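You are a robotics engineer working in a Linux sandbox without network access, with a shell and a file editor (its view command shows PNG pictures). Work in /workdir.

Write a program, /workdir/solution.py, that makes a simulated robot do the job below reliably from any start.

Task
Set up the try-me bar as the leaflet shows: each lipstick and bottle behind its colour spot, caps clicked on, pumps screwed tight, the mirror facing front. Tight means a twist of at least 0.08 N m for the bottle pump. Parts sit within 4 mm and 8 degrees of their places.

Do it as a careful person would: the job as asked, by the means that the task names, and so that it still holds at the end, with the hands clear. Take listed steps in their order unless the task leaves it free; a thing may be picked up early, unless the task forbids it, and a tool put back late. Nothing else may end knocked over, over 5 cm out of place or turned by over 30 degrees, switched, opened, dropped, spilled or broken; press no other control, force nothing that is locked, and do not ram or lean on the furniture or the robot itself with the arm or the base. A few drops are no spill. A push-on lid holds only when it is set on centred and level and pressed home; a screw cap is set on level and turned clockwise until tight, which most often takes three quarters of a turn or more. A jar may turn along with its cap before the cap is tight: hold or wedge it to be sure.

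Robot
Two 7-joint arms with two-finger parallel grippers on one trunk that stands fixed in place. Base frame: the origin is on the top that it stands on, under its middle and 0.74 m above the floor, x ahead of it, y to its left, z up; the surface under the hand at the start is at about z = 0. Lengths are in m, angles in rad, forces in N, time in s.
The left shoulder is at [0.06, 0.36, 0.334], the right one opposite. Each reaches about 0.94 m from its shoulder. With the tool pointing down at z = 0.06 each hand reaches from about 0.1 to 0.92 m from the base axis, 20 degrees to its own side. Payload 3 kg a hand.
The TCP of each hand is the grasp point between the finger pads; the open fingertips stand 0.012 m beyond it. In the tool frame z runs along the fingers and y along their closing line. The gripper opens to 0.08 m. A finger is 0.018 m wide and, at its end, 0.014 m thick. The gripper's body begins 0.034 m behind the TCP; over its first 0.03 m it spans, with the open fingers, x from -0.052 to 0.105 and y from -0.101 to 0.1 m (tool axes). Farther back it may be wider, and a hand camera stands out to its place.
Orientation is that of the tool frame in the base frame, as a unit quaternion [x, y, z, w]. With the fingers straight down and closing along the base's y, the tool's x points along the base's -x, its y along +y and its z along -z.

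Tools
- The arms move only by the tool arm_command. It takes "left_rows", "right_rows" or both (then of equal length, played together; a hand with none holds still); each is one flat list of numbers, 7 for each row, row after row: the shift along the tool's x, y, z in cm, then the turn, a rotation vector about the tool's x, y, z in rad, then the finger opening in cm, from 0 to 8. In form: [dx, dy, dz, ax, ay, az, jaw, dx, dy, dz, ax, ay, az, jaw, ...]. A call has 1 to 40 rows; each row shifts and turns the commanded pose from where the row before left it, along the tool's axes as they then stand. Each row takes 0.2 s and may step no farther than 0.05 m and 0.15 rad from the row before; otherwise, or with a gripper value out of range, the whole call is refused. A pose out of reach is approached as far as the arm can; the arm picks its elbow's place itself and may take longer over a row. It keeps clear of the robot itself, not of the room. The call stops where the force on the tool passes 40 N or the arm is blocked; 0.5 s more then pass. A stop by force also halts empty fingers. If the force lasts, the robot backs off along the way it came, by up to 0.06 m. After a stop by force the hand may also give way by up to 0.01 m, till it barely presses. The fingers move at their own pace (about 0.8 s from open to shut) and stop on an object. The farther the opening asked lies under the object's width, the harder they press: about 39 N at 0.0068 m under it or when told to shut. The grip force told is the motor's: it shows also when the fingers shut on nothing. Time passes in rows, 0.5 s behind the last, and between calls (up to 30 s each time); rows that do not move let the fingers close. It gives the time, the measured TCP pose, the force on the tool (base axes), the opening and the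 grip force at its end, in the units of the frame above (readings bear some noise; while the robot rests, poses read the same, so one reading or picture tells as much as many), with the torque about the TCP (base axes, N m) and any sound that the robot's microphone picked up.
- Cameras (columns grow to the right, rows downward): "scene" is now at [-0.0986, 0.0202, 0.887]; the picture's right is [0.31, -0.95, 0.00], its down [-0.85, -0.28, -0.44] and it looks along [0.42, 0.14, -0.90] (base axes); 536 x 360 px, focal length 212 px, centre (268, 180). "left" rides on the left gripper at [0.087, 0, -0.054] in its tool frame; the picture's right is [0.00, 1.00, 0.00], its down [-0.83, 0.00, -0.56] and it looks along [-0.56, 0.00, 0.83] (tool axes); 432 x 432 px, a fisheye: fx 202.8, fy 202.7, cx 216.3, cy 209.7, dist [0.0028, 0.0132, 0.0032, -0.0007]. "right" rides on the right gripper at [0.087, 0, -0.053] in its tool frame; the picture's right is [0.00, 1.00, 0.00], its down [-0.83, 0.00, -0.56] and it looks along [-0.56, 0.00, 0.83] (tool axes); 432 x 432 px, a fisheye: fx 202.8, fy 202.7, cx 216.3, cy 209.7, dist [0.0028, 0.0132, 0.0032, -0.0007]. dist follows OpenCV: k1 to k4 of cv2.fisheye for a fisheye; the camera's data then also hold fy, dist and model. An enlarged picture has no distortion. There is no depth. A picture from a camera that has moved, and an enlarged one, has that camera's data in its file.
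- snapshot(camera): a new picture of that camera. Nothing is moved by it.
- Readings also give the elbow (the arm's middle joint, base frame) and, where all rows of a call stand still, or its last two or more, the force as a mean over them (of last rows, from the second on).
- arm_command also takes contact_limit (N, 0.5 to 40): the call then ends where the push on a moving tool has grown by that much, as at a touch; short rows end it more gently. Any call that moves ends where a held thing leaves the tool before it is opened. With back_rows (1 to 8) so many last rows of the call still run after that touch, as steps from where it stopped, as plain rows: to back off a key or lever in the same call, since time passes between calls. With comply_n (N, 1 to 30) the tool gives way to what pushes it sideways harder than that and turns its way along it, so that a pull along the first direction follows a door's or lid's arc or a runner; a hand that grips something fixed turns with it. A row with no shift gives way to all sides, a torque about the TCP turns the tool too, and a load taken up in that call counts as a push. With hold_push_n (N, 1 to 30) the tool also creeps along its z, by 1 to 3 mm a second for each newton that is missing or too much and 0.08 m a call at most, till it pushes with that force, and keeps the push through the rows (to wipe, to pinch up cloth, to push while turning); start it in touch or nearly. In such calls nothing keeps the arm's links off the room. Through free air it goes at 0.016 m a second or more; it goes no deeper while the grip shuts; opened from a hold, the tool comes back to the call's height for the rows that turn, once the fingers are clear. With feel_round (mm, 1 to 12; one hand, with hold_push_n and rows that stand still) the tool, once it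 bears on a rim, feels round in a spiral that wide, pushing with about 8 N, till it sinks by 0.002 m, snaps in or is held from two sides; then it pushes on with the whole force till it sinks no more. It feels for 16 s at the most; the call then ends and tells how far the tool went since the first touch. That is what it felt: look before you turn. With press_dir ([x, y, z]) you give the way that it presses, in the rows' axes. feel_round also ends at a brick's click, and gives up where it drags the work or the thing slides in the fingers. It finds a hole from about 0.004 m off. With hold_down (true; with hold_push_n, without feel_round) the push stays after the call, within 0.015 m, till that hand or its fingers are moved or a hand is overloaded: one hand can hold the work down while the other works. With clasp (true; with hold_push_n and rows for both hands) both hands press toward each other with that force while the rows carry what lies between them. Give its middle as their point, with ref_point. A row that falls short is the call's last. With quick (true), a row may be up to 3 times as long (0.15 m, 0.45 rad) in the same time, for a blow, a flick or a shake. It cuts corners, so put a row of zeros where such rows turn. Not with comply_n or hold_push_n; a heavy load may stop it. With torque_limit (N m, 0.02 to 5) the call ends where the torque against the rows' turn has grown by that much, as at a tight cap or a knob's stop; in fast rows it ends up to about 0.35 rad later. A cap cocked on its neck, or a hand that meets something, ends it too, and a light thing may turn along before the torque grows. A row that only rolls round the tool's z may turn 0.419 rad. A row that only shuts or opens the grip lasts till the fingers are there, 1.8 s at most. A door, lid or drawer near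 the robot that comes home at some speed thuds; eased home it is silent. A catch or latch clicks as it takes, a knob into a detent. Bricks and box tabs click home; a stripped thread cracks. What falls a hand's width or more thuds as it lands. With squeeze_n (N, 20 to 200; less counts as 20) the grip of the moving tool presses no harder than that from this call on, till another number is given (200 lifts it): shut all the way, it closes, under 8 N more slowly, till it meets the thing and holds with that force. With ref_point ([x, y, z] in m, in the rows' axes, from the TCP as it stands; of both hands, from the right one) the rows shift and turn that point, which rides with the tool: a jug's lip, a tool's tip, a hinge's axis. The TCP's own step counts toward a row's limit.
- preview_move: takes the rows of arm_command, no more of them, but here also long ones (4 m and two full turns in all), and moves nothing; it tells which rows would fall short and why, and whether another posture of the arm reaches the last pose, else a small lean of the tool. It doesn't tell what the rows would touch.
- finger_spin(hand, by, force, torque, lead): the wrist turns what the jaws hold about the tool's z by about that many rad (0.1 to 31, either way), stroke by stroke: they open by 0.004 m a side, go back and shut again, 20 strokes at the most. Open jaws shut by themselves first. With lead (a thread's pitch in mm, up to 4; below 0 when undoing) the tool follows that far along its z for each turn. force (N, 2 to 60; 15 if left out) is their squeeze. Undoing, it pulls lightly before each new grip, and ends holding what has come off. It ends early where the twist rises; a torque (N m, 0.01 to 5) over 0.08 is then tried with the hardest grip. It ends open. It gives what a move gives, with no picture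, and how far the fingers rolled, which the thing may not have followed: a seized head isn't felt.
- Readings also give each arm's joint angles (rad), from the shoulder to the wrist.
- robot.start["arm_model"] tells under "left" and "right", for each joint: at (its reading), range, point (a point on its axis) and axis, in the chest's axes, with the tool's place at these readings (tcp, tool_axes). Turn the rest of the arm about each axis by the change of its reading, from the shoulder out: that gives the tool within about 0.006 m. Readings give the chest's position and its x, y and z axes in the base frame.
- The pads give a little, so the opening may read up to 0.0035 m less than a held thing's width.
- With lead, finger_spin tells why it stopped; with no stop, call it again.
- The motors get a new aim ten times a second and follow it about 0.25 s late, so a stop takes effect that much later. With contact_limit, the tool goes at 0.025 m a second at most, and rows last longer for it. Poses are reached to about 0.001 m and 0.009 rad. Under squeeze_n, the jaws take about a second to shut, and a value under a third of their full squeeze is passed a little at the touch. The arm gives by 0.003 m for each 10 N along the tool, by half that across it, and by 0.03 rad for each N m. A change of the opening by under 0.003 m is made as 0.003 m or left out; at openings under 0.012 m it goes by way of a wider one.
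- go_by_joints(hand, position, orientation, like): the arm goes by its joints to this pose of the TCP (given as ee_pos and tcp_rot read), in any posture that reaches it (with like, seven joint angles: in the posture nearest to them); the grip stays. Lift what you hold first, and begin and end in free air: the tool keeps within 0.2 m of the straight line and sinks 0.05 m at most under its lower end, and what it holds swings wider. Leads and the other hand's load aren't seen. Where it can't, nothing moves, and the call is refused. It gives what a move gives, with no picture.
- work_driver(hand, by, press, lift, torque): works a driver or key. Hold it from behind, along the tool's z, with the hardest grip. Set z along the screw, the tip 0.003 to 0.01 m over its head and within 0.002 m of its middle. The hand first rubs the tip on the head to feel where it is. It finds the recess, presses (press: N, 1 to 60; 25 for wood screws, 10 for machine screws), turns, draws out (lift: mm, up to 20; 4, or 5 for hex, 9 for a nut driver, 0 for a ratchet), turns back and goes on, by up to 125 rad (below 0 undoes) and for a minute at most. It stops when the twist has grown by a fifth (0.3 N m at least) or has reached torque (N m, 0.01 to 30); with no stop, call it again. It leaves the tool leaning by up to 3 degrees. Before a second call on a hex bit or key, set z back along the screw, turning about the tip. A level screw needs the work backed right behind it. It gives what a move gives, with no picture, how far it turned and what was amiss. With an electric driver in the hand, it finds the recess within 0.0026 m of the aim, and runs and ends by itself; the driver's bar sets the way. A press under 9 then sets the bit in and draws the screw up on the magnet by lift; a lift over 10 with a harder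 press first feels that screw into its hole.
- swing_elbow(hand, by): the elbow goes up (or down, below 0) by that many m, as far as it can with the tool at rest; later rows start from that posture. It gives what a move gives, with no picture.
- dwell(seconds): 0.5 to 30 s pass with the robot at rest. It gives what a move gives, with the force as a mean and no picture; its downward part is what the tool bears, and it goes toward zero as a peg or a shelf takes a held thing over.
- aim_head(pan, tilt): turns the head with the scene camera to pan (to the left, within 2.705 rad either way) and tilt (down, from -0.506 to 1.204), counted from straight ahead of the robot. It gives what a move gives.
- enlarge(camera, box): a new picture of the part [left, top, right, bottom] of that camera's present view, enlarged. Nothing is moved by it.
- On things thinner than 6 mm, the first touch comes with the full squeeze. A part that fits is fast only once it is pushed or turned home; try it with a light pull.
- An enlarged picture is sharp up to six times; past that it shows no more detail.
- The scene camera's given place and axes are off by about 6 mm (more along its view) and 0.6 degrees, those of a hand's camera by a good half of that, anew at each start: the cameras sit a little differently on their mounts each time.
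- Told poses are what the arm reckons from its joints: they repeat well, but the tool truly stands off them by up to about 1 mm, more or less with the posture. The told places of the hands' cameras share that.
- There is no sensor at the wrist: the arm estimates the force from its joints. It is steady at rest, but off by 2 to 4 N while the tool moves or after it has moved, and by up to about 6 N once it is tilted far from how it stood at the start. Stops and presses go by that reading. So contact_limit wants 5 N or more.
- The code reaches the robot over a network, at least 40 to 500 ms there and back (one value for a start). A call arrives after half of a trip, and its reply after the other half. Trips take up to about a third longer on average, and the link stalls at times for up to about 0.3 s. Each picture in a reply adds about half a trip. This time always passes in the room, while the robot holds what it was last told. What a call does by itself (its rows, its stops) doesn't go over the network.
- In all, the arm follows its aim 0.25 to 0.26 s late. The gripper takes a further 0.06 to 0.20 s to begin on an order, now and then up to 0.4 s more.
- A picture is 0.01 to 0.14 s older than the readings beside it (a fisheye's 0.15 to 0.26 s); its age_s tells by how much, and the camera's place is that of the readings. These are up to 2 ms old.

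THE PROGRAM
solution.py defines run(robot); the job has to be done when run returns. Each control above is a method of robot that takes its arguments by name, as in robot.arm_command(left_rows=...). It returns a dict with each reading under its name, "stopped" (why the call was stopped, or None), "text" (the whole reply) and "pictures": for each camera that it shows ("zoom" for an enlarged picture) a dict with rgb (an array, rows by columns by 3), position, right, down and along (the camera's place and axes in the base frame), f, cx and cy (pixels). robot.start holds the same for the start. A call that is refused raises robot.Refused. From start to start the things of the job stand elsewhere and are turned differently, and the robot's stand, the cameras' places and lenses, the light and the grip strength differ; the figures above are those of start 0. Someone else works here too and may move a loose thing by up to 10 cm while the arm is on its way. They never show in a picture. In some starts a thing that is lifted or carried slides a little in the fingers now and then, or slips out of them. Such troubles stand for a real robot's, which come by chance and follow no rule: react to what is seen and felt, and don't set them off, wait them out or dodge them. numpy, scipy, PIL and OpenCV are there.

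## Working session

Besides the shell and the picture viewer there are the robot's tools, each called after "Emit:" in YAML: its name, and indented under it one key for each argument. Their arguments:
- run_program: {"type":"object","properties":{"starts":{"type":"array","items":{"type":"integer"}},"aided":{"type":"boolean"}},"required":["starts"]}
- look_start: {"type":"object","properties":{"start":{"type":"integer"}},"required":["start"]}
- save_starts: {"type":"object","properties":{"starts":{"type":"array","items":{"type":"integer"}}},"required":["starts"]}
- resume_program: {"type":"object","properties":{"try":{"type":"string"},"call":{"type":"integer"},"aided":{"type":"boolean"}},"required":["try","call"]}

Start 0 reads:
t: 0.0
left_ee_pos: [0.5508, 0.3831, 0.2544]
left_tcp_rot: [0.001, 1.0, 0.0, -0.002]
left_force: [0.0, 0.0, 0.0]
left_wrist_torque: [0.0, 0.0, 0.0]
left_opening: 0.0801
left_gripper_force: 0.1
left_joint angles: [-0.035, -0.065, -0.01, 2.36, -0.002, 0.85, -0.049]
left_elbow: [0.1219, 0.363, 0.655]
right_ee_pos: [0.6409, -0.1458, 0.3054]
right_tcp_rot: [0.001, 1.0, 0.001, 0.0]
right_force: [0.0, 0.0, 0.0]
right_wrist_torque: [0.0, 0.0, 0.0]
right_opening: 0.0801
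right_gripper_force: 0.1
right_joint angles: [0.288, 0.236, 0.07, 1.829, -0.017, 1.077, 0.367]
right_elbow: [0.206, -0.311, 0.622]
chest position: [0.0001, -0.0, 0.3338]
chest axes: [[1.0, 0.0, 0.0], [0.0, 1.0, 0.0], [0.0, 0.0, 1.0]]
head pan, tilt: [0.318, 1.115]
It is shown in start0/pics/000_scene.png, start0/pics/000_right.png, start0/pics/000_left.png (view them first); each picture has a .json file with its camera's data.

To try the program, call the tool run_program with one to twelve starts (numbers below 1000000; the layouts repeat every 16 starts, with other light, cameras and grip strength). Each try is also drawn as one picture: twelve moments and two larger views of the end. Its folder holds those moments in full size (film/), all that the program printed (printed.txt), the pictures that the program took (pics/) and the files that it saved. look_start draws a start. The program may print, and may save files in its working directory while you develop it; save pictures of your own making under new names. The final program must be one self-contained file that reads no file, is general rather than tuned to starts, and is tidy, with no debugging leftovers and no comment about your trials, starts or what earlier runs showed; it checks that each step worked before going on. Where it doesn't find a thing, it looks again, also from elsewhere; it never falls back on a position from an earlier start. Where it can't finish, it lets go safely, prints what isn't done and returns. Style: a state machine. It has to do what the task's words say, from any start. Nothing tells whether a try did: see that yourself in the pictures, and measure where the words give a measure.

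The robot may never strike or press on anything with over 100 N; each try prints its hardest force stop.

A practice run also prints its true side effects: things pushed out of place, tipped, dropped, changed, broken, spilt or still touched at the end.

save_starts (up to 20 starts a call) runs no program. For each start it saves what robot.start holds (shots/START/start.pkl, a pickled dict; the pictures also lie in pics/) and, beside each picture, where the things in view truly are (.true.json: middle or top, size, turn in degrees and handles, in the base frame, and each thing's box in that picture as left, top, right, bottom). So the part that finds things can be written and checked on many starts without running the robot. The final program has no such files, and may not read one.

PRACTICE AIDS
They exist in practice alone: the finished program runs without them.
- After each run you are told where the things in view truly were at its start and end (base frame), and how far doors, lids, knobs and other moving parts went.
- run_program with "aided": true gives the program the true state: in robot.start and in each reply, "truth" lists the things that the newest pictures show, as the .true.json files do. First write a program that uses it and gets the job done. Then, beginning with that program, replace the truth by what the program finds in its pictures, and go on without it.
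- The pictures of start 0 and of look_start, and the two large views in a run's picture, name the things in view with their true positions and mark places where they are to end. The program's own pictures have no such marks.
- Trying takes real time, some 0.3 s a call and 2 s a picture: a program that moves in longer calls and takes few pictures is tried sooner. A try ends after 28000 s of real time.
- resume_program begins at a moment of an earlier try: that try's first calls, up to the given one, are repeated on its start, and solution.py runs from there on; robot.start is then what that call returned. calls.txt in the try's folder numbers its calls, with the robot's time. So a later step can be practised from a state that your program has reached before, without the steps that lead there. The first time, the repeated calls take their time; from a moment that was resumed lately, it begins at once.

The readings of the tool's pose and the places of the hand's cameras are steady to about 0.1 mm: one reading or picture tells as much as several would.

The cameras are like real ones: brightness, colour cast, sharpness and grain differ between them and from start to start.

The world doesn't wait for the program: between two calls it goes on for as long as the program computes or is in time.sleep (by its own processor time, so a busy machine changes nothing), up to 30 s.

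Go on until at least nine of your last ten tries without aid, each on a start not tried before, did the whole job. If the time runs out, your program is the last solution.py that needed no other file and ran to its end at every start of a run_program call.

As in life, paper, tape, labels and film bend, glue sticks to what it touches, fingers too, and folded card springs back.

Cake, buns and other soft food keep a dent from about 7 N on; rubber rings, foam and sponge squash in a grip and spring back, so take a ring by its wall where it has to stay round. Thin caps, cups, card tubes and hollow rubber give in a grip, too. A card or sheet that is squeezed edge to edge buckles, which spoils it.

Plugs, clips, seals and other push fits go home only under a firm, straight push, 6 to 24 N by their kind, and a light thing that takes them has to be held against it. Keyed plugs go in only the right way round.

```bash
cd /workdir; ls -laR . | head -50; cat start0/pics/*.json; nproc; free -g; python3 -V
```

```text
.:
total 16
drwxr-xr-x  4 agent agent 4096 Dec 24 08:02 .
drwxr-xr-x 22 root  root  4096 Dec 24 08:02 ..
drwxr-xr-x  2 agent agent 4096 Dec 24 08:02 pics
drwxr-xr-x  3 agent agent 4096 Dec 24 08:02 start0

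./pics:
total 8
drwxr-xr-x 2 agent agent 4096 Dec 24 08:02 .
drwxr-xr-x 4 agent agent 4096 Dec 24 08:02 ..

./start0:
total 12
drwxr-xr-x 3 agent agent 4096 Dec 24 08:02 .
drwxr-xr-x 4 agent agent 4096 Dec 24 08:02 ..
drwxr-xr-x 2 agent agent 4096 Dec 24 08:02 pics

./start0/pics:
total 796
drwxr-xr-x 2 agent agent   4096 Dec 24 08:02 .
drwxr-xr-x 3 agent agent   4096 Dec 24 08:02 ..
-rw-r--r-- 1 agent agent    270 Jan  1  1970 000_left.json
-rw-r--r-- 1 agent agent 212593 Jan  1  1970 000_left.png
-rw-r--r-- 1 agent agent    273 Jan  1  1970 000_right.json
-rw-r--r-- 1 agent agent 245028 Jan  1  1970 000_right.png
-rw-r--r-- 1 agent agent    198 Jan  1  1970 000_scene.json
-rw-r--r-- 1 agent agent 331843 Jan  1  1970 000_scene.png
{"position": [0.4645, 0.384, 0.308], "right": [0.0035, 1.0, 0.0003], "down": [0.8289, -0.0031, 0.5594], "along": [0.5594, -0.0017, -0.8289], "f": 202.8, "cx": 216.3, "cy": 209.7, "fy": 202.7, "dist": [0.0028, 0.0132, 0.0032, -0.0007], "model": "fisheye", "age_s": 0.168}{"position": [0.5541, -0.1452, 0.3589], "right": [0.0027, 1.0, 0.0008], "down": [0.8273, -0.0027, 0.5618], "along": [0.5618, -0.0009, -0.8273], "f": 202.8, "cx": 216.3, "cy": 209.7, "fy": 202.7, "dist": [0.0028, 0.0132, 0.0032, -0.0007], "model": "fisheye", "age_s": 0.201}{"position": [-0.0986, 0.0202, 0.887], "right": [0.3131, -0.9497, 0.0], "down": [-0.8528, -0.2811, -0.4402], "along": [0.4181, 0.1378, -0.8979], "f": 211.8, "cx": 268.0, "cy": 180.0, "age_s": 0.091}2
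               total        used        free      shared  buff/cache   available
Mem:               3           0           3           0           0           3
Swap:              0           0           0
Python 3.13.15
```

View /workdir/start0/pics/000_scene.png

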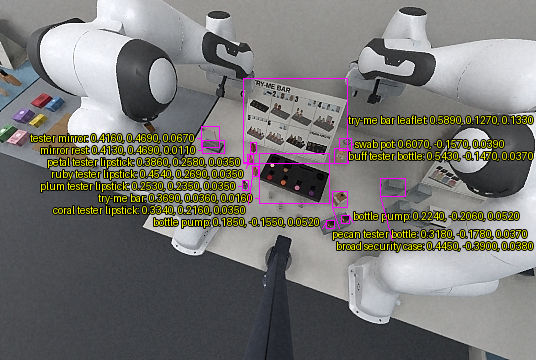

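View /workdir/start0/pics/000_right.png

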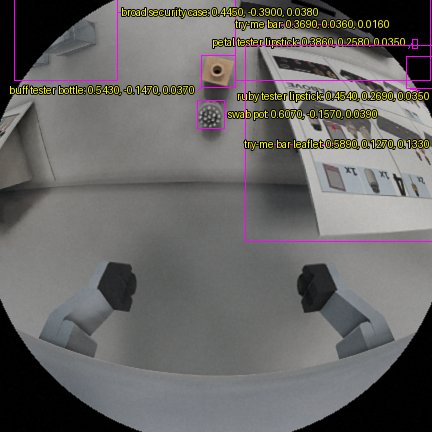

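View /workdir/start0/pics/000_left.png

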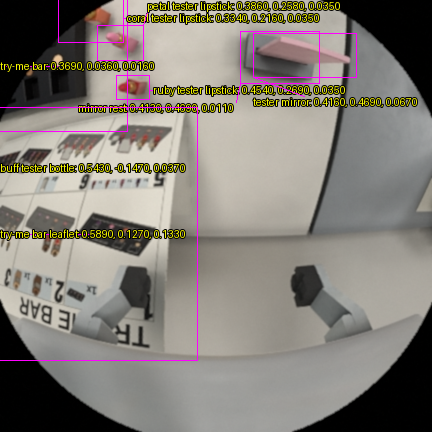

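Emit:
save_starts:
  starts: [0,1,2,3,4,5,6,7,8,9,10,11,12,13,14,15]

```text
shots/0: start.pkl, pics/000_scene.true.json, pics/000_right.true.json, pics/000_left.true.json
shots/1: start.pkl, pics/000_scene.true.json, pics/000_right.true.json, pics/000_left.true.json
shots/2: start.pkl, pics/000_scene.true.json, pics/000_right.true.json, pics/000_left.true.json
shots/3: start.pkl, pics/000_scene.true.json, pics/000_right.true.json, pics/000_left.true.json
shots/4: start.pkl, pics/000_scene.true.json, pics/000_right.true.json, pics/000_left.true.json
shots/5: start.pkl, pics/000_scene.true.json, pics/000_right.true.json, pics/000_left.true.json
shots/6: start.pkl, pics/000_scene.true.json, pics/000_right.true.json, pics/000_left.true.json
shots/7: start.pkl, pics/000_scene.true.json, pics/000_right.true.json, pics/000_left.true.json
shots/8: start.pkl, pics/000_scene.true.json, pics/000_right.true.json, pics/000_left.true.json
shots/9: start.pkl, pics/000_scene.true.json, pics/000_right.true.json, pics/000_left.true.json
shots/10: start.pkl, pics/000_scene.true.json, pics/000_right.true.json, pics/000_left.true.json
shots/11: start.pkl, pics/000_scene.true.json, pics/000_right.true.json, pics/000_left.true.json
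shots/12: start.pkl, pics/000_scene.true.json, pics/000_right.true.json, pics/000_left.true.json
shots/13: start.pkl, pics/000_scene.true.json, pics/000_right.true.json, pics/000_left.true.json
shots/14: start.pkl, pics/000_scene.true.json, pics/000_right.true.json, pics/000_left.true.json
shots/15: start.pkl, pics/000_scene.true.json, pics/000_right.true.json, pics/000_left.true.json
```

Emit:
look_start:
  start: 1

```text
t: 0.0
left_ee_pos: [0.5285, 0.377, 0.3451]
left_tcp_rot: [0.0, 1.0, 0.0, 0.0]
left_force: [0.0, 0.0, 0.0]
left_wrist_torque: [0.0, 0.0, 0.0]
left_opening: 0.0799
left_gripper_force: 0.0
left_joint angles: [-0.031, -0.244, -0.005, 2.307, -0.002, 1.079, -0.035]
left_elbow: [0.0629, 0.361, 0.661]
right_ee_pos: [0.6146, -0.1552, 0.3235]
right_tcp_rot: [0.0, 1.0, 0.0, 0.0]
right_force: [0.0, 0.0, 0.0]
right_wrist_torque: [0.0, 0.0, 0.0]
right_opening: 0.0799
right_gripper_force: 0.0
right_joint angles: [0.271, 0.138, 0.087, 1.918, -0.014, 1.087, 0.363]
right_elbow: [0.1779, -0.32, 0.6359]
chest position: [0.0001, 0.0, 0.334]
chest axes: [[1.0, 0.0, 0.0], [0.0, 1.0, 0.0], [0.0, 0.0, 1.0]]
head pan, tilt: [0.131, 1.089]
pictures: runs/002_start1/pics/000_scene.png, runs/002_start1/pics/000_right.png, runs/002_start1/pics/000_left.png
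```

```bash
cd /workdir; cat shots/0/pics/000_scene.true.json; echo; python3 -c "
import pickle
d=pickle.load(open('shots/0/start.pkl','rb'))
for k,v in d.items():
    if k=='pictures':
        for c,p in v.items(): print(c,{a:(b if a!='rgb' else b.shape) for a,b in p.items()})
    else: print(k,repr(v))
"; pip list 2>/dev/null
```

```text
{"time_s": 0.0, "things": [{"name": "try-me bar", "centre": [0.369, 0.036, 0.016], "size": [0.29, 0.144, 0.032], "yaw": -95.0, "tilt": 0, "foot_top_z": [0.0, 0.032], "box": [259, 153, 329, 203]}, {"name": "ruby tester lipstick", "centre": [0.454, 0.269, 0.035], "size": [0.02, 0.02, 0.07], "yaw": -114.0, "tilt": 0, "foot_top_z": [0.0, 0.071], "box": [250, 142, 256, 153]}, {"name": "coral tester lipstick", "centre": [0.334, 0.216, 0.035], "size": [0.02, 0.02, 0.07], "yaw": -17.0, "tilt": 0, "foot_top_z": [0.0, 0.071], "box": [252, 166, 258, 176]}, {"name": "petal tester lipstick", "centre": [0.386, 0.258, 0.035], "size": [0.02, 0.02, 0.07], "yaw": -124.0, "tilt": 0, "foot_top_z": [0.0, 0.071], "box": [247, 154, 253, 164]}, {"name": "plum tester lipstick", "centre": [0.253, 0.235, 0.035], "size": [0.02, 0.02, 0.07], "yaw": -99.0, "tilt": 0, "foot_top_z": [0.0, 0.071], "box": [242, 180, 248, 190]}, {"name": "buff tester bottle", "centre": [0.543, -0.147, 0.037], "size": [0.036, 0.036, 0.073], "yaw": -104.0, "tilt": 0, "foot_top_z": [0.0, 0.073], "box": [334, 148, 348, 163]}, {"name": "pecan tester bottle", "centre": [0.318, -0.178, 0.037], "size": [0.036, 0.036, 0.073], "yaw": 139.0, "tilt": 0, "foot_top_z": [0.0, 0.073], "box": [332, 191, 347, 207]}, {"name": "tester mirror", "centre": [0.416, 0.469, 0.067], "size": [0.07, 0.006, 0.125], "yaw": -95.0, "tilt": 3, "foot_top_z": [0.004, 0.129], "box": [201, 126, 219, 147]}, {"name": "swab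 pot", "centre": [0.607, -0.157, 0.039], "size": [0.036, 0.036, 0.078], "yaw": 51.0, "tilt": 0, "foot_top_z": [0.0, 0.078], "box": [339, 138, 351, 150]}, {"name": "bottle pump", "centre": [0.185, -0.155, 0.052], "size": [0.026, 0.026, 0.088], "yaw": -52.0, "tilt": 0, "foot_top_z": [0.008, 0.096], "box": [326, 220, 334, 228]}, {"name": "bottle pump", "centre": [0.224, -0.206, 0.052], "size": [0.026, 0.026, 0.088], "yaw": -52.0, "tilt": 0, "foot_top_z": [0.008, 0.096], "box": [341, 215, 349, 223]}, {"name": "mirror rest", "centre": [0.413, 0.469, 0.011], "size": [0.096, 0.05, 0.022], "yaw": -95.0, "tilt": 0, "foot_top_z": [0.0, 0.022], "box": [202, 140, 224, 153]}, {"name": "try-me bar leaflet", "centre": [0.589, 0.127, 0.133], "size": [0.42, 0.193, 0.265], "yaw": -90.0, "tilt": 0, "foot_top_z": [0.0, 0.265], "box": [243, 78, 347, 163]}, {"name": "broad security case", "centre": [0.445, -0.39, 0.038], "size": [0.069, 0.043, 0.076], "yaw": -86.0, "tilt": 0, "foot_top_z": [0.0, 0.076], "box": [380, 178, 405, 196]}]}
stopped None
text 't: 0.0\nleft_ee_pos: [0.5508, 0.3831, 0.2544]\nleft_tcp_rot: [0.001, 1.0, 0.0, -0.002]\nleft_force: [0.0, 0.0, 0.0]\nleft_wrist_torque: [0.0, 0.0, 0.0]\nleft_opening: 0.0801\nleft_gripper_force: 0.1\nleft_joint angles: [-0.035, -0.065, -0.01, 2.36, -0.002, 0.85, -0.049]\nleft_elbow: [0.1219, 0.363, 0.655]\nright_ee_pos: [0.6409, -0.1458, 0.3054]\nright_tcp_rot: [0.001, 1.0, 0.001, 0.0]\nright_force: [0.0, 0.0, 0.0]\nright_wrist_torque: [0.0, 0.0, 0.0]\nright_opening: 0.0801\nright_gripper_force: 0.1\nright_joint angles: [0.288, 0.236, 0.07, 1.829, -0.017, 1.077, 0.367]\nright_elbow: [0.206, -0.311, 0.622]\nchest position: [0.0001, -0.0, 0.3338]\nchest axes: [[1.0, 0.0, 0.0], [0.0, 1.0, 0.0], [0.0, 0.0, 1.0]]\nhead pan, tilt: [0.318, 1.115]'
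t 0.0
left_ee_pos [0.5508, 0.3831, 0.2544]
left_tcp_rot [0.001, 1.0, 0.0, -0.002]
left_force [0.0, 0.0, 0.0]
left_wrist_torque [0.0, 0.0, 0.0]
left_opening 0.0801
left_gripper_force 0.1
left_joint angles [-0.035, -0.065, -0.01, 2.36, -0.002, 0.85, -0.049]
left_elbow [0.1219, 0.363, 0.655]
right_ee_pos [0.6409, -0.1458, 0.3054]
right_tcp_rot [0.001, 1.0, 0.001, 0.0]
right_force [0.0, 0.0, 0.0]
right_wrist_torque [0.0, 0.0, 0.0]
right_opening 0.0801
right_gripper_force 0.1
right_joint angles [0.288, 0.236, 0.07, 1.829, -0.017, 1.077, 0.367]
right_elbow [0.206, -0.311, 0.622]
chest position [0.0001, -0.0, 0.3338]
chest axes [[1.0, 0.0, 0.0], [0.0, 1.0, 0.0], [0.0, 0.0, 1.0]]
head pan, tilt [0.318, 1.115]
scene {'position': array([-0.0986,  0.0202,  0.887 ]), 'right': array([ 0.3131, -0.9497,  0.    ]), 'down': array([-0.8528, -0.2811, -0.4402]), 'along': array([ 0.4181,  0.1378, -0.8979]), 'f': 211.8, 'cx': 268.0, 'cy': 180.0, 'age_s': 0.091, 'rgb': (360, 536, 3)}
right {'position': array([ 0.5541, -0.1452,  0.3589]), 'right': array([2.7e-03, 1.0e+00, 8.0e-04]), 'down': array([ 0.8273, -0.0027,  0.5618]), 'along': array([ 0.5618, -0.0009, -0.8273]), 'f': 202.8, 'cx': 216.3, 'cy': 209.7, 'fy': 202.7, 'dist': array([ 0.0028,  0.0132,  0.0032, -0.0007]), 'model': 'fisheye', 'age_s': 0.201, 'rgb': (432, 432, 3)}
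left {'position': array([0.4645, 0.384 , 0.308 ]), 'right': array([3.5e-03, 1.0e+00, 3.0e-04]), 'down': array([ 0.8289, -0.0031,  0.5594]), 'along': array([ 0.5594, -0.0017, -0.8289]), 'f': 202.8, 'cx': 216.3, 'cy': 209.7, 'fy': 202.7, 'dist': array([ 0.0028,  0.0132,  0.0032, -0.0007]), 'model': 'fisheye', 'age_s': 0.168, 'rgb': (432, 432, 3)}
arm_model {'left': {'at': [-0.03578, -0.06405, -0.01134, 2.35986, -0.00209, 0.84963, -0.048], 'range': [[-2.86234, 2.86234], [-1.72788, 1.72788], [-2.86234, 2.86234], [0.10472, 3.03687], [-2.86234, 2.86234], [-0.57596, 3.12414], [-3.64774, 2.07694]], 'point': [[0.06, 0.36, 0.0], [0.06, 0.36, 0.0], [0.0398, 0.3593, 0.3154], [0.122, 0.3631, 0.3207], [0.4638, 0.3791, 0.1277], [0.4638, 0.3791, 0.1277], [0.5513, 0.3831, 0.0204]], 'axis': [[0.0, 0.0, -1.0], [-0.0357, 0.9994, 0.0], [0.0639, 0.0023, -0.998], [-0.0469, 0.9989, -0.0007], [-0.7476, -0.0346, 0.6632], [-0.0456, 0.999, 0.0008], [0.004, -0.0006, 1.0]], 'slides': [False, False, False, False, False, False, False], 'tcp': [0.5509, 0.3832, -0.0796], 'tool_axes': [[-1.0, 0.0025, 0.004], [0.0025, 1.0, 0.0006], [-0.004, 0.0006, -1.0]]}, 'right': {'at': [0.28763, 0.23614, 0.07069, 1.82963, -0.01745, 1.07704, 0.36634], 'range': [[-2.86234, 2.86234], [-1.72788, 1.72788], [-2.86234, 2.86234], [0.10472, 3.03687], [-2.86234, 2.86234], [-0.57596, 3.12414], [-3.64774, 2.07694]], 'point': [[0.06, -0.36, 0.0], [0.06, -0.36, 0.0], [0.1309, -0.339, 0.3073], [0.2059, -0.3108, 0.288], [0.5588, -0.1775, 0.1785], [0.5588, -0.1775, 0.1785], [0.6409, -0.146, 0.0715]], 'axis': [[0.0, 0.0, 1.0], [-0.2837, 0.9589, 0.0], [0.2243, 0.0663, 0.9723], [-0.3487, 0.9371, 0.0165], [0.8223, 0.3144, -0.4743], [-0.3565, 0.9343, 0.0011], [-0.0008, 0.0009, -1.0]], 'slides': [False, False, False, False, False, False, False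], 'tcp': [0.6409, -0.1459, -0.0285], 'tool_axes': [[-1.0, 0.0018, 0.0008], [0.0018, 1.0, 0.0009], [-0.0008, 0.0009, -1.0]]}}
```

View /workdir/runs/002_start1/pics/000_scene.png

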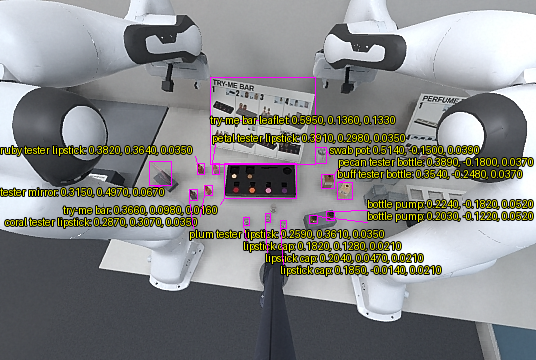

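```bash
cd /workdir; cat > solution.py <<'E'
def run(robot):
    for box in ([205,70,325,170],[205,72,265,122],[260,72,320,122],[205,115,265,165],[260,115,320,165],[220,150,305,205],[225,195,305,250],[290,160,370,230],[140,150,220,210],[300,135,345,175]):
        r=robot.enlarge(camera="scene",box=box)
        print(r["text"]); print({k:(v if k!='rgb' else v.shape) for k,v in r["pictures"]["zoom"].items()})
    print(r.keys())
    print(robot.start.get("truth"))
    print(dir(robot))
E
python3 - <<'E'
import json
for s in range(16):
    seen={}
    for c in ('scene','left','right'):
        for t in json.load(open(f'/workdir/shots/{s}/pics/000_{c}.true.json'))['things']:
            seen[(t['name'],tuple(t['centre']))]=t
    print('---',s)
    for t in seen.values(): print(' ',t['name'],t['centre'],t['size'],t['yaw'],t['tilt'],t['foot_top_z'],{k:v for k,v in t.items() if k not in('name','centre','size','yaw','tilt','foot_top_z','box')} or '')
E
```

```text
--- 0
  try-me bar [0.369, 0.036, 0.016] [0.29, 0.144, 0.032] -95.0 0 [0.0, 0.032] 
  ruby tester lipstick [0.454, 0.269, 0.035] [0.02, 0.02, 0.07] -114.0 0 [0.0, 0.071] 
  coral tester lipstick [0.334, 0.216, 0.035] [0.02, 0.02, 0.07] -17.0 0 [0.0, 0.071] 
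  petal tester lipstick [0.386, 0.258, 0.035] [0.02, 0.02, 0.07] -124.0 0 [0.0, 0.071] 
  plum tester lipstick [0.253, 0.235, 0.035] [0.02, 0.02, 0.07] -99.0 0 [0.0, 0.071] 
  buff tester bottle [0.543, -0.147, 0.037] [0.036, 0.036, 0.073] -104.0 0 [0.0, 0.073] 
  pecan tester bottle [0.318, -0.178, 0.037] [0.036, 0.036, 0.073] 139.0 0 [0.0, 0.073] 
  tester mirror [0.416, 0.469, 0.067] [0.07, 0.006, 0.125] -95.0 3 [0.004, 0.129] 
  swab pot [0.607, -0.157, 0.039] [0.036, 0.036, 0.078] 51.0 0 [0.0, 0.078] 
  bottle pump [0.185, -0.155, 0.052] [0.026, 0.026, 0.088] -52.0 0 [0.008, 0.096] 
  bottle pump [0.224, -0.206, 0.052] [0.026, 0.026, 0.088] -52.0 0 [0.008, 0.096] 
  mirror rest [0.413, 0.469, 0.011] [0.096, 0.05, 0.022] -95.0 0 [0.0, 0.022] 
  try-me bar leaflet [0.589, 0.127, 0.133] [0.42, 0.193, 0.265] -90.0 0 [0.0, 0.265] 
  broad security case [0.445, -0.39, 0.038] [0.069, 0.043, 0.076] -86.0 0 [0.0, 0.076] 
--- 1
  try-me bar [0.366, 0.098, 0.016] [0.29, 0.144, 0.032] -84.0 0 [0.0, 0.032] 
  ruby tester lipstick [0.382, 0.364, 0.035] [0.02, 0.02, 0.07] -84.0 0 [0.0, 0.071] 
  coral tester lipstick [0.287, 0.307, 0.035] [0.02, 0.02, 0.07] -119.0 0 [0.0, 0.071] 
  petal tester lipstick [0.391, 0.298, 0.035] [0.02, 0.02, 0.07] -73.0 0 [0.0, 0.071] 
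  plum tester lipstick [0.259, 0.361, 0.035] [0.02, 0.02, 0.07] -73.0 0 [0.0, 0.071] 
  buff tester bottle [0.354, -0.248, 0.037] [0.036, 0.036, 0.073] -114.0 0 [0.0, 0.073] 
  pecan tester bottle [0.389, -0.18, 0.037] [0.036, 0.036, 0.073] -83.0 0 [0.0, 0.073] 
  tester mirror [0.315, 0.497, 0.067] [0.07, 0.006, 0.125] -121.0 3 [0.004, 0.129] 
  swab pot [0.514, -0.15, 0.039] [0.036, 0.036, 0.078] 26.0 0 [0.0, 0.078] 
  lipstick cap [0.182, 0.128, 0.021] [0.021, 0.021, 0.042] 80.0 0 [0.0, 0.042] 
  lipstick cap [0.204, 0.047, 0.021] [0.021, 0.021, 0.042] 81.0 0 [0.0, 0.042] 
  lipstick cap [0.245, 0.03, 0.021] [0.021, 0.021, 0.042] 93.0 0 [0.0, 0.042] 
  lipstick cap [0.185, -0.014, 0.021] [0.021, 0.021, 0.042] 86.0 0 [0.0, 0.042] 
  bottle pump [0.203, -0.122, 0.052] [0.026, 0.026, 0.088] -71.0 0 [0.008, 0.096] 
  bottle pump [0.224, -0.182, 0.052] [0.026, 0.026, 0.088] -71.0 0 [0.008, 0.096] 
  try-me bar leaflet [0.595, 0.136, 0.133] [0.42, 0.193, 0.265] -96.0 0 [0.0, 0.265] 
--- 2
  try-me bar [0.367, 0.031, 0.016] [0.29, 0.144, 0.032] -92.0 0 [0.0, 0.032] 
  ruby tester lipstick [0.367, 0.223, 0.035] [0.02, 0.02, 0.07] -55.0 0 [0.0, 0.071] 
  coral tester lipstick [0.257, 0.253, 0.035] [0.02, 0.02, 0.07] 59.0 0 [0.0, 0.071] 
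  petal tester lipstick [0.428, 0.292, 0.035] [0.02, 0.02, 0.07] -92.0 0 [0.0, 0.071] 
  plum tester lipstick [0.28, 0.316, 0.035] [0.02, 0.02, 0.07] 85.0 0 [0.0, 0.071] 
  buff tester bottle [0.431, -0.309, 0.037] [0.036, 0.036, 0.073] -75.0 0 [0.0, 0.073] 
  pecan tester bottle [0.386, -0.162, 0.037] [0.036, 0.036, 0.073] -82.0 0 [0.0, 0.073] 
  tester mirror [0.446, 0.419, 0.067] [0.07, 0.006, 0.125] -121.0 3 [0.004, 0.129] 
  swab pot [0.508, -0.233, 0.039] [0.036, 0.036, 0.078] 117.0 0 [0.0, 0.078] 
  lipstick cap [0.194, 0.139, 0.021] [0.021, 0.021, 0.042] 113.0 0 [0.0, 0.042] 
  lipstick cap [0.217, 0.064, 0.021] [0.021, 0.021, 0.042] 76.0 0 [0.0, 0.042] 
  lipstick cap [0.218, 0.018, 0.021] [0.021, 0.021, 0.042] 88.0 0 [0.0, 0.042] 
  lipstick cap [0.161, -0.02, 0.021] [0.021, 0.021, 0.042] -48.0 0 [0.0, 0.042] 
  bottle pump [0.279, -0.209, 0.052] [0.026, 0.026, 0.088] -114.0 0 [0.008, 0.096] 
  bottle pump [0.253, -0.267, 0.052] [0.026, 0.026, 0.088] -114.0 0 [0.008, 0.096] 
  mirror rest [0.443, 0.421, 0.011] [0.096, 0.05, 0.022] -121.0 0 [0.0, 0.022] 
--- 3
  try-me bar [0.35, 0.051, 0.016] [0.29, 0.144, 0.032] -87.0 0 [0.0, 0.032] 
  ruby tester lipstick [0.242, 0.251, 0.035] [0.02, 0.02, 0.07] -95.0 0 [0.0, 0.071] 
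  coral tester lipstick [0.2, 0.199, 0.035] [0.02, 0.02, 0.07] -167.0 0 [0.0, 0.071] 
  petal tester lipstick [0.291, 0.26, 0.035] [0.02, 0.02, 0.07] 40.0 0 [0.0, 0.071] 
  plum tester lipstick [0.274, 0.346, 0.035] [0.02, 0.02, 0.07] -51.0 0 [0.0, 0.071] 
  buff tester bottle [0.35, -0.312, 0.037] [0.036, 0.036, 0.073] -110.0 0 [0.0, 0.073] 
  pecan tester bottle [0.359, -0.145, 0.037] [0.036, 0.036, 0.073] -80.0 0 [0.0, 0.073] 
  tester mirror [0.392, 0.463, 0.067] [0.07, 0.006, 0.125] -94.0 3 [0.004, 0.129] 
  swab pot [0.545, -0.166, 0.039] [0.036, 0.036, 0.078] 125.0 0 [0.0, 0.078] 
  lipstick cap [0.216, 0.109, 0.021] [0.021, 0.021, 0.042] 92.0 0 [0.0, 0.042] 
  lipstick cap [0.183, 0.039, 0.021] [0.021, 0.021, 0.042] 67.0 0 [0.0, 0.042] 
  lipstick cap [0.203, -0.005, 0.021] [0.021, 0.021, 0.042] 87.0 0 [0.0, 0.042] 
  bottle pump [0.274, -0.15, 0.052] [0.026, 0.026, 0.088] -87.0 0 [0.008, 0.096] 
  bottle pump [0.278, -0.214, 0.052] [0.026, 0.026, 0.088] -87.0 0 [0.008, 0.096] 
  try-me bar leaflet [0.566, 0.129, 0.133] [0.42, 0.193, 0.265] -88.0 0 [0.0, 0.265] 
  mirror rest [0.389, 0.463, 0.011] [0.096, 0.05, 0.022] -94.0 0 [0.0, 0.022] 
--- 4
  try-me bar [0.35, -0.01, 0.016] [0.29, 0.144, 0.032] -111.0 0 [0.0, 0.032] 
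  ruby tester lipstick [0.332, 0.275, 0.035] [0.02, 0.02, 0.07] 94.0 0 [0.0, 0.071] 
  coral tester lipstick [0.148, 0.077, 0.035] [0.02, 0.02, 0.07] -130.0 0 [0.0, 0.071] 
  petal tester lipstick [0.268, 0.183, 0.035] [0.02, 0.02, 0.07] -60.0 0 [0.0, 0.071] 
  plum tester lipstick [0.155, 0.145, 0.035] [0.02, 0.02, 0.07] -63.0 0 [0.0, 0.071] 
  buff tester bottle [0.321, -0.366, 0.037] [0.036, 0.036, 0.073] -93.0 0 [0.0, 0.073] 
  pecan tester bottle [0.439, -0.21, 0.037] [0.036, 0.036, 0.073] -72.0 0 [0.0, 0.073] 
  tester mirror [0.43, 0.274, 0.067] [0.07, 0.006, 0.125] -81.0 3 [0.004, 0.129] 
  swab pot [0.455, -0.301, 0.039] [0.036, 0.036, 0.078] 84.0 0 [0.0, 0.078] 
  lipstick cap [0.2, 0.14, 0.021] [0.021, 0.021, 0.042] 97.0 0 [0.0, 0.042] 
  lipstick cap [0.171, -0.098, 0.021] [0.021, 0.021, 0.042] 178.0 0 [0.0, 0.042] 
  bottle pump [0.285, -0.214, 0.052] [0.026, 0.026, 0.088] -98.0 0 [0.008, 0.096] 
  bottle pump [0.276, -0.278, 0.052] [0.026, 0.026, 0.088] -98.0 0 [0.008, 0.096] 
  try-me bar leaflet [0.593, 0.026, 0.133] [0.42, 0.193, 0.265] -91.0 0 [0.0, 0.265] 
  mirror rest [0.427, 0.273, 0.011] [0.096, 0.05, 0.022] -81.0 0 [0.0, 0.022] 
  broad security case [0.395, -0.44, 0.038] [0.069, 0.043, 0.076] -86.0 0 [0.0, 0.076] 
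--- 5
  try-me bar [0.325, 0.063, 0.016] [0.29, 0.144, 0.032] -95.0 0 [0.0, 0.032] 
  ruby tester lipstick [0.363, 0.247, 0.035] [0.02, 0.02, 0.07] -75.0 0 [0.0, 0.071] 
  coral tester lipstick [0.217, 0.28, 0.035] [0.02, 0.02, 0.07] -103.0 0 [0.0, 0.071] 
  petal tester lipstick [0.443, 0.16, 0.035] [0.02, 0.02, 0.07] -85.0 0 [0.0, 0.071] 
  plum tester lipstick [0.292, 0.387, 0.035] [0.02, 0.02, 0.07] -81.0 0 [0.0, 0.071] 
  buff tester bottle [0.326, -0.249, 0.037] [0.036, 0.036, 0.073] -112.0 0 [0.0, 0.073] 
  pecan tester bottle [0.292, -0.184, 0.037] [0.036, 0.036, 0.073] -55.0 0 [0.0, 0.073] 
  tester mirror [0.467, 0.358, 0.067] [0.07, 0.006, 0.125] -76.0 3 [0.004, 0.129] 
  swab pot [0.404, -0.149, 0.039] [0.036, 0.036, 0.078] 164.0 0 [0.0, 0.078] 
  lipstick cap [0.17, 0.221, 0.021] [0.021, 0.021, 0.042] 7.0 0 [0.0, 0.042] 
  lipstick cap [0.196, 0.171, 0.021] [0.021, 0.021, 0.042] 125.0 0 [0.0, 0.042] 
  lipstick cap [0.158, 0.082, 0.021] [0.021, 0.021, 0.042] 72.0 0 [0.0, 0.042] 
  bottle pump [0.171, -0.152, 0.052] [0.026, 0.026, 0.088] -53.0 0 [0.008, 0.096] 
  bottle pump [0.209, -0.203, 0.052] [0.026, 0.026, 0.088] -53.0 0 [0.008, 0.096] 
  try-me bar leaflet [0.581, 0.058, 0.133] [0.42, 0.193, 0.265] -87.0 0 [0.0, 0.265] 
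  mirror rest [0.464, 0.357, 0.011] [0.096, 0.05, 0.022] -76.0 0 [0.0, 0.022] 
--- 6
  try-me bar [0.382, 0.073, 0.016] [0.29, 0.144, 0.032] -78.0 0 [0.0, 0.032] 
  ruby tester lipstick [0.482, 0.341, 0.035] [0.02, 0.02, 0.07] -90.0 0 [0.0, 0.071] 
  coral tester lipstick [0.302, 0.306, 0.035] [0.02, 0.02, 0.07] -103.0 0 [0.0, 0.071] 
  petal tester lipstick [0.355, 0.327, 0.035] [0.02, 0.02, 0.07] -107.0 0 [0.0, 0.071] 
  plum tester lipstick [0.229, 0.253, 0.035] [0.02, 0.02, 0.07] -43.0 0 [0.0, 0.071] 
  buff tester bottle [0.438, -0.183, 0.037] [0.036, 0.036, 0.073] -11.0 0 [0.0, 0.073] 
  pecan tester bottle [0.437, -0.122, 0.037] [0.036, 0.036, 0.073] -82.0 0 [0.0, 0.073] 
  tester mirror [0.393, 0.485, 0.067] [0.07, 0.006, 0.125] -57.0 3 [0.004, 0.129] 
  swab pot [0.556, -0.183, 0.039] [0.036, 0.036, 0.078] 88.0 0 [0.0, 0.078] 
  lipstick cap [0.193, 0.102, 0.021] [0.021, 0.021, 0.042] 28.0 0 [0.0, 0.042] 
  lipstick cap [0.216, 0.177, 0.021] [0.021, 0.021, 0.042] 35.0 0 [0.0, 0.042] 
  lipstick cap [0.238, 0.028, 0.021] [0.021, 0.021, 0.042] 73.0 0 [0.0, 0.042] 
  lipstick cap [0.146, 0.08, 0.021] [0.021, 0.021, 0.042] -89.0 0 [0.0, 0.042] 
  bottle pump [0.357, -0.185, 0.052] [0.026, 0.026, 0.088] -96.0 0 [0.008, 0.096] 
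  bottle pump [0.35, -0.248, 0.052] [0.026, 0.026, 0.088] -96.0 0 [0.008, 0.096] 
  try-me bar leaflet [0.642, 0.122, 0.133] [0.42, 0.193, 0.265] -90.0 0 [0.0, 0.265] 
--- 7
  try-me bar [0.36, -0.033, 0.016] [0.29, 0.144, 0.032] -93.0 0 [0.0, 0.032] 
  ruby tester lipstick [0.444, 0.254, 0.035] [0.02, 0.02, 0.07] -82.0 0 [0.0, 0.071] 
  coral tester lipstick [0.197, 0.046, 0.035] [0.02, 0.02, 0.07] -88.0 0 [0.0, 0.071] 
  petal tester lipstick [0.323, 0.151, 0.035] [0.02, 0.02, 0.07] -119.0 0 [0.0, 0.071] 
  plum tester lipstick [0.233, 0.241, 0.035] [0.02, 0.02, 0.07] -39.0 0 [0.0, 0.071] 
  buff tester bottle [0.41, -0.38, 0.037] [0.036, 0.036, 0.073] -107.0 0 [0.0, 0.073] 
  pecan tester bottle [0.415, -0.242, 0.037] [0.036, 0.036, 0.073] -67.0 0 [0.0, 0.073] 
  tester mirror [0.36, 0.324, 0.067] [0.07, 0.006, 0.125] -113.0 3 [0.004, 0.129] 
  swab pot [0.536, -0.282, 0.039] [0.036, 0.036, 0.078] 107.0 0 [0.0, 0.078] 
  lipstick cap [0.247, 0.054, 0.021] [0.021, 0.021, 0.042] -89.0 0 [0.0, 0.042] 
  lipstick cap [0.229, -0.031, 0.021] [0.021, 0.021, 0.042] 72.0 0 [0.0, 0.042] 
  lipstick cap [0.316, -0.223, 0.021] [0.021, 0.021, 0.042] 68.0 0 [0.0, 0.042] 
  lipstick cap [0.167, -0.128, 0.021] [0.021, 0.021, 0.042] 70.0 0 [0.0, 0.042] 
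  bottle pump [0.332, -0.325, 0.052] [0.026, 0.026, 0.088] -112.0 0 [0.008, 0.096] 
  bottle pump [0.307, -0.384, 0.052] [0.026, 0.026, 0.088] -112.0 0 [0.008, 0.096] 
  try-me bar leaflet [0.582, -0.016, 0.133] [0.42, 0.193, 0.265] -90.0 0 [0.0, 0.265] 
--- 8
  try-me bar [0.391, 0.019, 0.016] [0.29, 0.144, 0.032] -87.0 0 [0.0, 0.032] 
  ruby tester lipstick [0.435, 0.333, 0.035] [0.02, 0.02, 0.07] -43.0 0 [0.0, 0.071] 
  coral tester lipstick [0.339, 0.219, 0.035] [0.02, 0.02, 0.07] -108.0 0 [0.0, 0.071] 
  petal tester lipstick [0.446, 0.216, 0.035] [0.02, 0.02, 0.07] -60.0 0 [0.0, 0.071] 
  plum tester lipstick [0.247, 0.215, 0.035] [0.02, 0.02, 0.07] -66.0 0 [0.0, 0.071] 
  buff tester bottle [0.407, -0.254, 0.037] [0.036, 0.036, 0.073] -88.0 0 [0.0, 0.073] 
  pecan tester bottle [0.41, -0.195, 0.037] [0.036, 0.036, 0.073] -61.0 0 [0.0, 0.073] 
  tester mirror [0.307, 0.444, 0.067] [0.07, 0.006, 0.125] -68.0 3 [0.004, 0.129] 
  swab pot [0.506, -0.217, 0.039] [0.036, 0.036, 0.078] 93.0 0 [0.0, 0.078] 
  bottle pump [0.283, -0.199, 0.052] [0.026, 0.026, 0.088] -64.0 0 [0.008, 0.096] 
  bottle pump [0.311, -0.257, 0.052] [0.026, 0.026, 0.088] -64.0 0 [0.008, 0.096] 
  try-me bar leaflet [0.606, 0.051, 0.133] [0.42, 0.193, 0.265] -87.0 0 [0.0, 0.265] 
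  broad security case [0.445, -0.39, 0.038] [0.069, 0.043, 0.076] -86.0 0 [0.0, 0.076] 
  mirror rest [0.304, 0.443, 0.011] [0.096, 0.05, 0.022] -68.0 0 [0.0, 0.022] 
  slim security case [0.445, -0.495, 0.046] [0.057, 0.043, 0.092] -98.0 0 [0.0, 0.092] 
  pump holder [0.297, -0.228, 0.028] [0.11, 0.05, 0.056] -64.0 0 [0.0, 0.056] 
--- 9
  try-me bar [0.348, -0.021, 0.016] [0.29, 0.144, 0.032] -112.0 0 [0.0, 0.032] 
  ruby tester lipstick [0.463, 0.182, 0.035] [0.02, 0.02, 0.07] -105.0 0 [0.0, 0.071] 
  coral tester lipstick [0.188, 0.167, 0.035] [0.02, 0.02, 0.07] -126.0 0 [0.0, 0.071] 
  petal tester lipstick [0.301, 0.236, 0.035] [0.02, 0.02, 0.07] 13.0 0 [0.0, 0.071] 
  plum tester lipstick [0.364, 0.215, 0.035] [0.02, 0.02, 0.07] -58.0 0 [0.0, 0.071] 
  buff tester bottle [0.442, -0.337, 0.037] [0.036, 0.036, 0.073] -131.0 0 [0.0, 0.073] 
  pecan tester bottle [0.356, -0.251, 0.037] [0.036, 0.036, 0.073] -74.0 0 [0.0, 0.073] 
  tester mirror [0.375, 0.389, 0.067] [0.07, 0.006, 0.125] -82.0 3 [0.004, 0.129] 
  swab pot [0.45, -0.241, 0.039] [0.036, 0.036, 0.078] 87.0 0 [0.0, 0.078] 
  bottle pump [0.283, -0.265, 0.052] [0.026, 0.026, 0.088] -93.0 0 [0.008, 0.096] 
  bottle pump [0.28, -0.329, 0.052] [0.026, 0.026, 0.088] -93.0 0 [0.008, 0.096] 
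  try-me bar leaflet [0.592, -0.046, 0.133] [0.42, 0.193, 0.265] -90.0 0 [0.0, 0.265] 
  broad security case [0.395, -0.44, 0.038] [0.069, 0.043, 0.076] -86.0 0 [0.0, 0.076] 
  mirror rest [0.371, 0.389, 0.011] [0.096, 0.05, 0.022] -82.0 0 [0.0, 0.022] 
  pump holder [0.282, -0.297, 0.028] [0.11, 0.05, 0.056] -93.0 0 [0.0, 0.056] 
--- 10
  try-me bar [0.357, 0.045, 0.016] [0.29, 0.144, 0.032] -85.0 0 [0.0, 0.032] 
  ruby tester lipstick [0.385, 0.309, 0.035] [0.02, 0.02, 0.07] -37.0 0 [0.0, 0.071] 
  coral tester lipstick [0.426, 0.302, 0.035] [0.02, 0.02, 0.07] -175.0 0 [0.0, 0.071] 
  petal tester lipstick [0.31, 0.247, 0.035] [0.02, 0.02, 0.07] -80.0 0 [0.0, 0.071] 
  plum tester lipstick [0.224, 0.338, 0.035] [0.02, 0.02, 0.07] -109.0 0 [0.0, 0.071] 
  buff tester bottle [0.437, -0.307, 0.037] [0.036, 0.036, 0.073] -79.0 0 [0.0, 0.073] 
  pecan tester bottle [0.431, -0.215, 0.037] [0.036, 0.036, 0.073] -91.0 0 [0.0, 0.073] 
  tester mirror [0.348, 0.471, 0.067] [0.07, 0.006, 0.125] -74.0 3 [0.004, 0.129] 
  swab pot [0.522, -0.199, 0.039] [0.036, 0.036, 0.078] 108.0 0 [0.0, 0.078] 
  lipstick cap [0.181, 0.102, 0.021] [0.021, 0.021, 0.042] 80.0 0 [0.0, 0.042] 
  lipstick cap [0.197, -0.036, 0.021] [0.021, 0.021, 0.042] -32.0 0 [0.0, 0.042] 
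  lipstick cap [0.2, 0.038, 0.021] [0.021, 0.021, 0.042] 70.0 0 [0.0, 0.042] 
  lipstick cap [0.255, -0.146, 0.021] [0.021, 0.021, 0.042] 86.0 0 [0.0, 0.042] 
  bottle pump [0.342, -0.188, 0.052] [0.026, 0.026, 0.088] -112.0 0 [0.008, 0.096] 
  bottle pump [0.318, -0.247, 0.052] [0.026, 0.026, 0.088] -112.0 0 [0.008, 0.096] 
  try-me bar leaflet [0.57, 0.078, 0.133] [0.42, 0.193, 0.265] -86.0 0 [0.0, 0.265] 
--- 11
  try-me bar [0.333, 0.006, 0.016] [0.29, 0.144, 0.032] -94.0 0 [0.0, 0.032] 
  ruby tester lipstick [0.419, 0.192, 0.035] [0.02, 0.02, 0.07] -64.0 0 [0.0, 0.071] 
  coral tester lipstick [0.253, 0.242, 0.035] [0.02, 0.02, 0.07] -66.0 0 [0.0, 0.071] 
  petal tester lipstick [0.351, 0.23, 0.035] [0.02, 0.02, 0.07] -113.0 0 [0.0, 0.071] 
  plum tester lipstick [0.183, 0.128, 0.035] [0.02, 0.02, 0.07] -172.0 0 [0.0, 0.071] 
  buff tester bottle [0.279, -0.22, 0.037] [0.036, 0.036, 0.073] 85.0 0 [0.0, 0.073] 
  pecan tester bottle [0.41, -0.184, 0.037] [0.036, 0.036, 0.073] -107.0 0 [0.0, 0.073] 
  tester mirror [0.285, 0.406, 0.067] [0.07, 0.006, 0.125] -76.0 3 [0.004, 0.129] 
  swab pot [0.455, -0.245, 0.039] [0.036, 0.036, 0.078] -117.0 0 [0.0, 0.078] 
  lipstick cap [0.221, 0.046, 0.021] [0.021, 0.021, 0.042] 90.0 0 [0.0, 0.042] 
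  bottle pump [0.192, -0.18, 0.052] [0.026, 0.026, 0.088] -108.0 0 [0.008, 0.096] 
  bottle pump [0.172, -0.241, 0.052] [0.026, 0.026, 0.088] -108.0 0 [0.008, 0.096] 
  broad security case [0.395, -0.44, 0.038] [0.069, 0.043, 0.076] -86.0 0 [0.0, 0.076] 
  try-me bar leaflet [0.579, 0.052, 0.133] [0.42, 0.193, 0.265] -90.0 0 [0.0, 0.265] 
  slim security case [0.395, -0.545, 0.046] [0.057, 0.043, 0.092] -98.0 0 [0.0, 0.092] 
  tall security case [0.285, -0.46, 0.054] [0.045, 0.043, 0.108] -84.0 0 [0.0, 0.108] 
--- 12
  try-me bar [0.369, 0.055, 0.016] [0.29, 0.144, 0.032] -85.0 0 [0.0, 0.032] 
  ruby tester lipstick [0.464, 0.237, 0.035] [0.02, 0.02, 0.07] -68.0 0 [0.0, 0.071] 
  coral tester lipstick [0.246, 0.227, 0.035] [0.02, 0.02, 0.07] -136.0 0 [0.0, 0.071] 
  petal tester lipstick [0.401, 0.272, 0.035] [0.02, 0.02, 0.07] -105.0 0 [0.0, 0.071] 
  plum tester lipstick [0.299, 0.264, 0.035] [0.02, 0.02, 0.07] -5.0 0 [0.0, 0.071] 
  buff tester bottle [0.344, -0.186, 0.037] [0.036, 0.036, 0.073] -101.0 0 [0.0, 0.073] 
  pecan tester bottle [0.419, -0.188, 0.037] [0.036, 0.036, 0.073] -89.0 0 [0.0, 0.073] 
  tester mirror [0.477, 0.428, 0.067] [0.07, 0.006, 0.125] -93.0 3 [0.004, 0.129] 
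  swab pot [0.574, -0.225, 0.039] [0.036, 0.036, 0.078] 62.0 0 [0.0, 0.078] 
  bottle pump [0.227, -0.137, 0.052] [0.026, 0.026, 0.088] -109.0 0 [0.008, 0.096] 
  bottle pump [0.206, -0.198, 0.052] [0.026, 0.026, 0.088] -109.0 0 [0.008, 0.096] 
  try-me bar leaflet [0.614, 0.063, 0.133] [0.42, 0.193, 0.265] -84.0 0 [0.0, 0.265] 
  mirror rest [0.474, 0.428, 0.011] [0.096, 0.05, 0.022] -93.0 0 [0.0, 0.022] 
  broad security case [0.445, -0.39, 0.038] [0.069, 0.043, 0.076] -86.0 0 [0.0, 0.076] 
--- 13
  try-me bar [0.305, 0.061, 0.016] [0.29, 0.144, 0.032] -90.0 0 [0.0, 0.032] 
  ruby tester lipstick [0.345, 0.367, 0.035] [0.02, 0.02, 0.07] -94.0 0 [0.0, 0.071] 
  coral tester lipstick [0.302, 0.312, 0.035] [0.02, 0.02, 0.07] -129.0 0 [0.0, 0.071] 
  petal tester lipstick [0.423, 0.26, 0.035] [0.02, 0.02, 0.07] -86.0 0 [0.0, 0.071] 
  plum tester lipstick [0.229, 0.271, 0.035] [0.02, 0.02, 0.07] 61.0 0 [0.0, 0.071] 
  buff tester bottle [0.36, -0.22, 0.037] [0.036, 0.036, 0.073] -87.0 0 [0.0, 0.073] 
  pecan tester bottle [0.427, -0.043, 0.037] [0.036, 0.036, 0.073] -59.0 0 [0.0, 0.073] 
  tester mirror [0.285, 0.478, 0.067] [0.07, 0.006, 0.125] -80.0 3 [0.004, 0.129] 
  swab pot [0.431, -0.157, 0.039] [0.036, 0.036, 0.078] 110.0 0 [0.0, 0.078] 
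  lipstick cap [0.195, 0.194, 0.021] [0.021, 0.021, 0.042] 75.0 0 [0.0, 0.042] 
  lipstick cap [0.181, 0.085, 0.021] [0.021, 0.021, 0.042] 75.0 0 [0.0, 0.042] 
  lipstick cap [0.159, -0.009, 0.021] [0.021, 0.021, 0.042] 70.0 0 [0.0, 0.042] 
  bottle pump [0.259, -0.134, 0.052] [0.026, 0.026, 0.088] -73.0 0 [0.008, 0.096] 
  bottle pump [0.278, -0.196, 0.052] [0.026, 0.026, 0.088] -73.0 0 [0.008, 0.096] 
  try-me bar leaflet [0.588, 0.108, 0.133] [0.42, 0.193, 0.265] -92.0 0 [0.0, 0.265] 
  mirror rest [0.282, 0.477, 0.011] [0.096, 0.05, 0.022] -80.0 0 [0.0, 0.022] 
--- 14
  try-me bar [0.367, 0.017, 0.016] [0.29, 0.144, 0.032] -92.0 0 [0.0, 0.032] 
  ruby tester lipstick [0.386, 0.346, 0.035] [0.02, 0.02, 0.07] -88.0 0 [0.0, 0.071] 
  coral tester lipstick [0.275, 0.275, 0.035] [0.02, 0.02, 0.07] -138.0 0 [0.0, 0.071] 
  petal tester lipstick [0.302, 0.2, 0.035] [0.02, 0.02, 0.07] 51.0 0 [0.0, 0.071] 
  plum tester lipstick [0.38, 0.261, 0.035] [0.02, 0.02, 0.07] 74.0 0 [0.0, 0.071] 
  buff tester bottle [0.412, -0.261, 0.037] [0.036, 0.036, 0.073] -90.0 0 [0.0, 0.073] 
  pecan tester bottle [0.394, -0.172, 0.037] [0.036, 0.036, 0.073] -86.0 0 [0.0, 0.073] 
  tester mirror [0.426, 0.444, 0.067] [0.07, 0.006, 0.125] -94.0 3 [0.004, 0.129] 
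  swab pot [0.523, -0.137, 0.039] [0.036, 0.036, 0.078] -84.0 0 [0.0, 0.078] 
  lipstick cap [0.246, 0.085, 0.021] [0.021, 0.021, 0.042] 62.0 0 [0.0, 0.042] 
  lipstick cap [0.247, 0.033, 0.021] [0.021, 0.021, 0.042] 74.0 0 [0.0, 0.042] 
  bottle pump [0.323, -0.178, 0.052] [0.026, 0.026, 0.088] -108.0 0 [0.008, 0.096] 
  bottle pump [0.303, -0.239, 0.052] [0.026, 0.026, 0.088] -108.0 0 [0.008, 0.096] 
  try-me bar leaflet [0.611, 0.114, 0.133] [0.42, 0.193, 0.265] -94.0 0 [0.0, 0.265] 
  broad security case [0.445, -0.39, 0.038] [0.069, 0.043, 0.076] -86.0 0 [0.0, 0.076] 
  pump holder [0.313, -0.208, 0.028] [0.11, 0.05, 0.056] -108.0 0 [0.0, 0.056] 
--- 15
  try-me bar [0.327, 0.017, 0.016] [0.29, 0.144, 0.032] -92.0 0 [0.0, 0.032] 
  ruby tester lipstick [0.358, 0.317, 0.035] [0.02, 0.02, 0.07] -74.0 0 [0.0, 0.071] 
  coral tester lipstick [0.201, 0.173, 0.035] [0.02, 0.02, 0.07] -133.0 0 [0.0, 0.071] 
  petal tester lipstick [0.325, 0.192, 0.035] [0.02, 0.02, 0.07] -91.0 0 [0.0, 0.071] 
  plum tester lipstick [0.222, 0.234, 0.035] [0.02, 0.02, 0.07] -78.0 0 [0.0, 0.071] 
  buff tester bottle [0.512, -0.255, 0.037] [0.036, 0.036, 0.073] 33.0 0 [0.0, 0.073] 
  pecan tester bottle [0.37, -0.201, 0.037] [0.036, 0.036, 0.073] -50.0 0 [0.0, 0.073] 
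  tester mirror [0.281, 0.355, 0.067] [0.07, 0.006, 0.125] -97.0 3 [0.004, 0.129] 
  swab pot [0.41, -0.27, 0.039] [0.036, 0.036, 0.078] 108.0 0 [0.0, 0.078] 
  bottle pump [0.294, -0.194, 0.052] [0.026, 0.026, 0.088] -95.0 0 [0.008, 0.096] 
  bottle pump [0.289, -0.258, 0.052] [0.026, 0.026, 0.088] -95.0 0 [0.008, 0.096] 
  try-me bar leaflet [0.525, 0.07, 0.133] [0.42, 0.193, 0.265] -87.0 0 [0.0, 0.265] 
  pump holder [0.292, -0.226, 0.028] [0.11, 0.05, 0.056] -95.0 0 [0.0, 0.056] 
  broad security case [0.395, -0.44, 0.038] [0.069, 0.043, 0.076] -86.0 0 [0.0, 0.076] 
  tall security case [0.285, -0.46, 0.054] [0.045, 0.043, 0.108] -84.0 0 [0.0, 0.108] 
  slim security case [0.395, -0.545, 0.046] [0.057, 0.043, 0.092] -98.0 0 [0.0, 0.092] 
```

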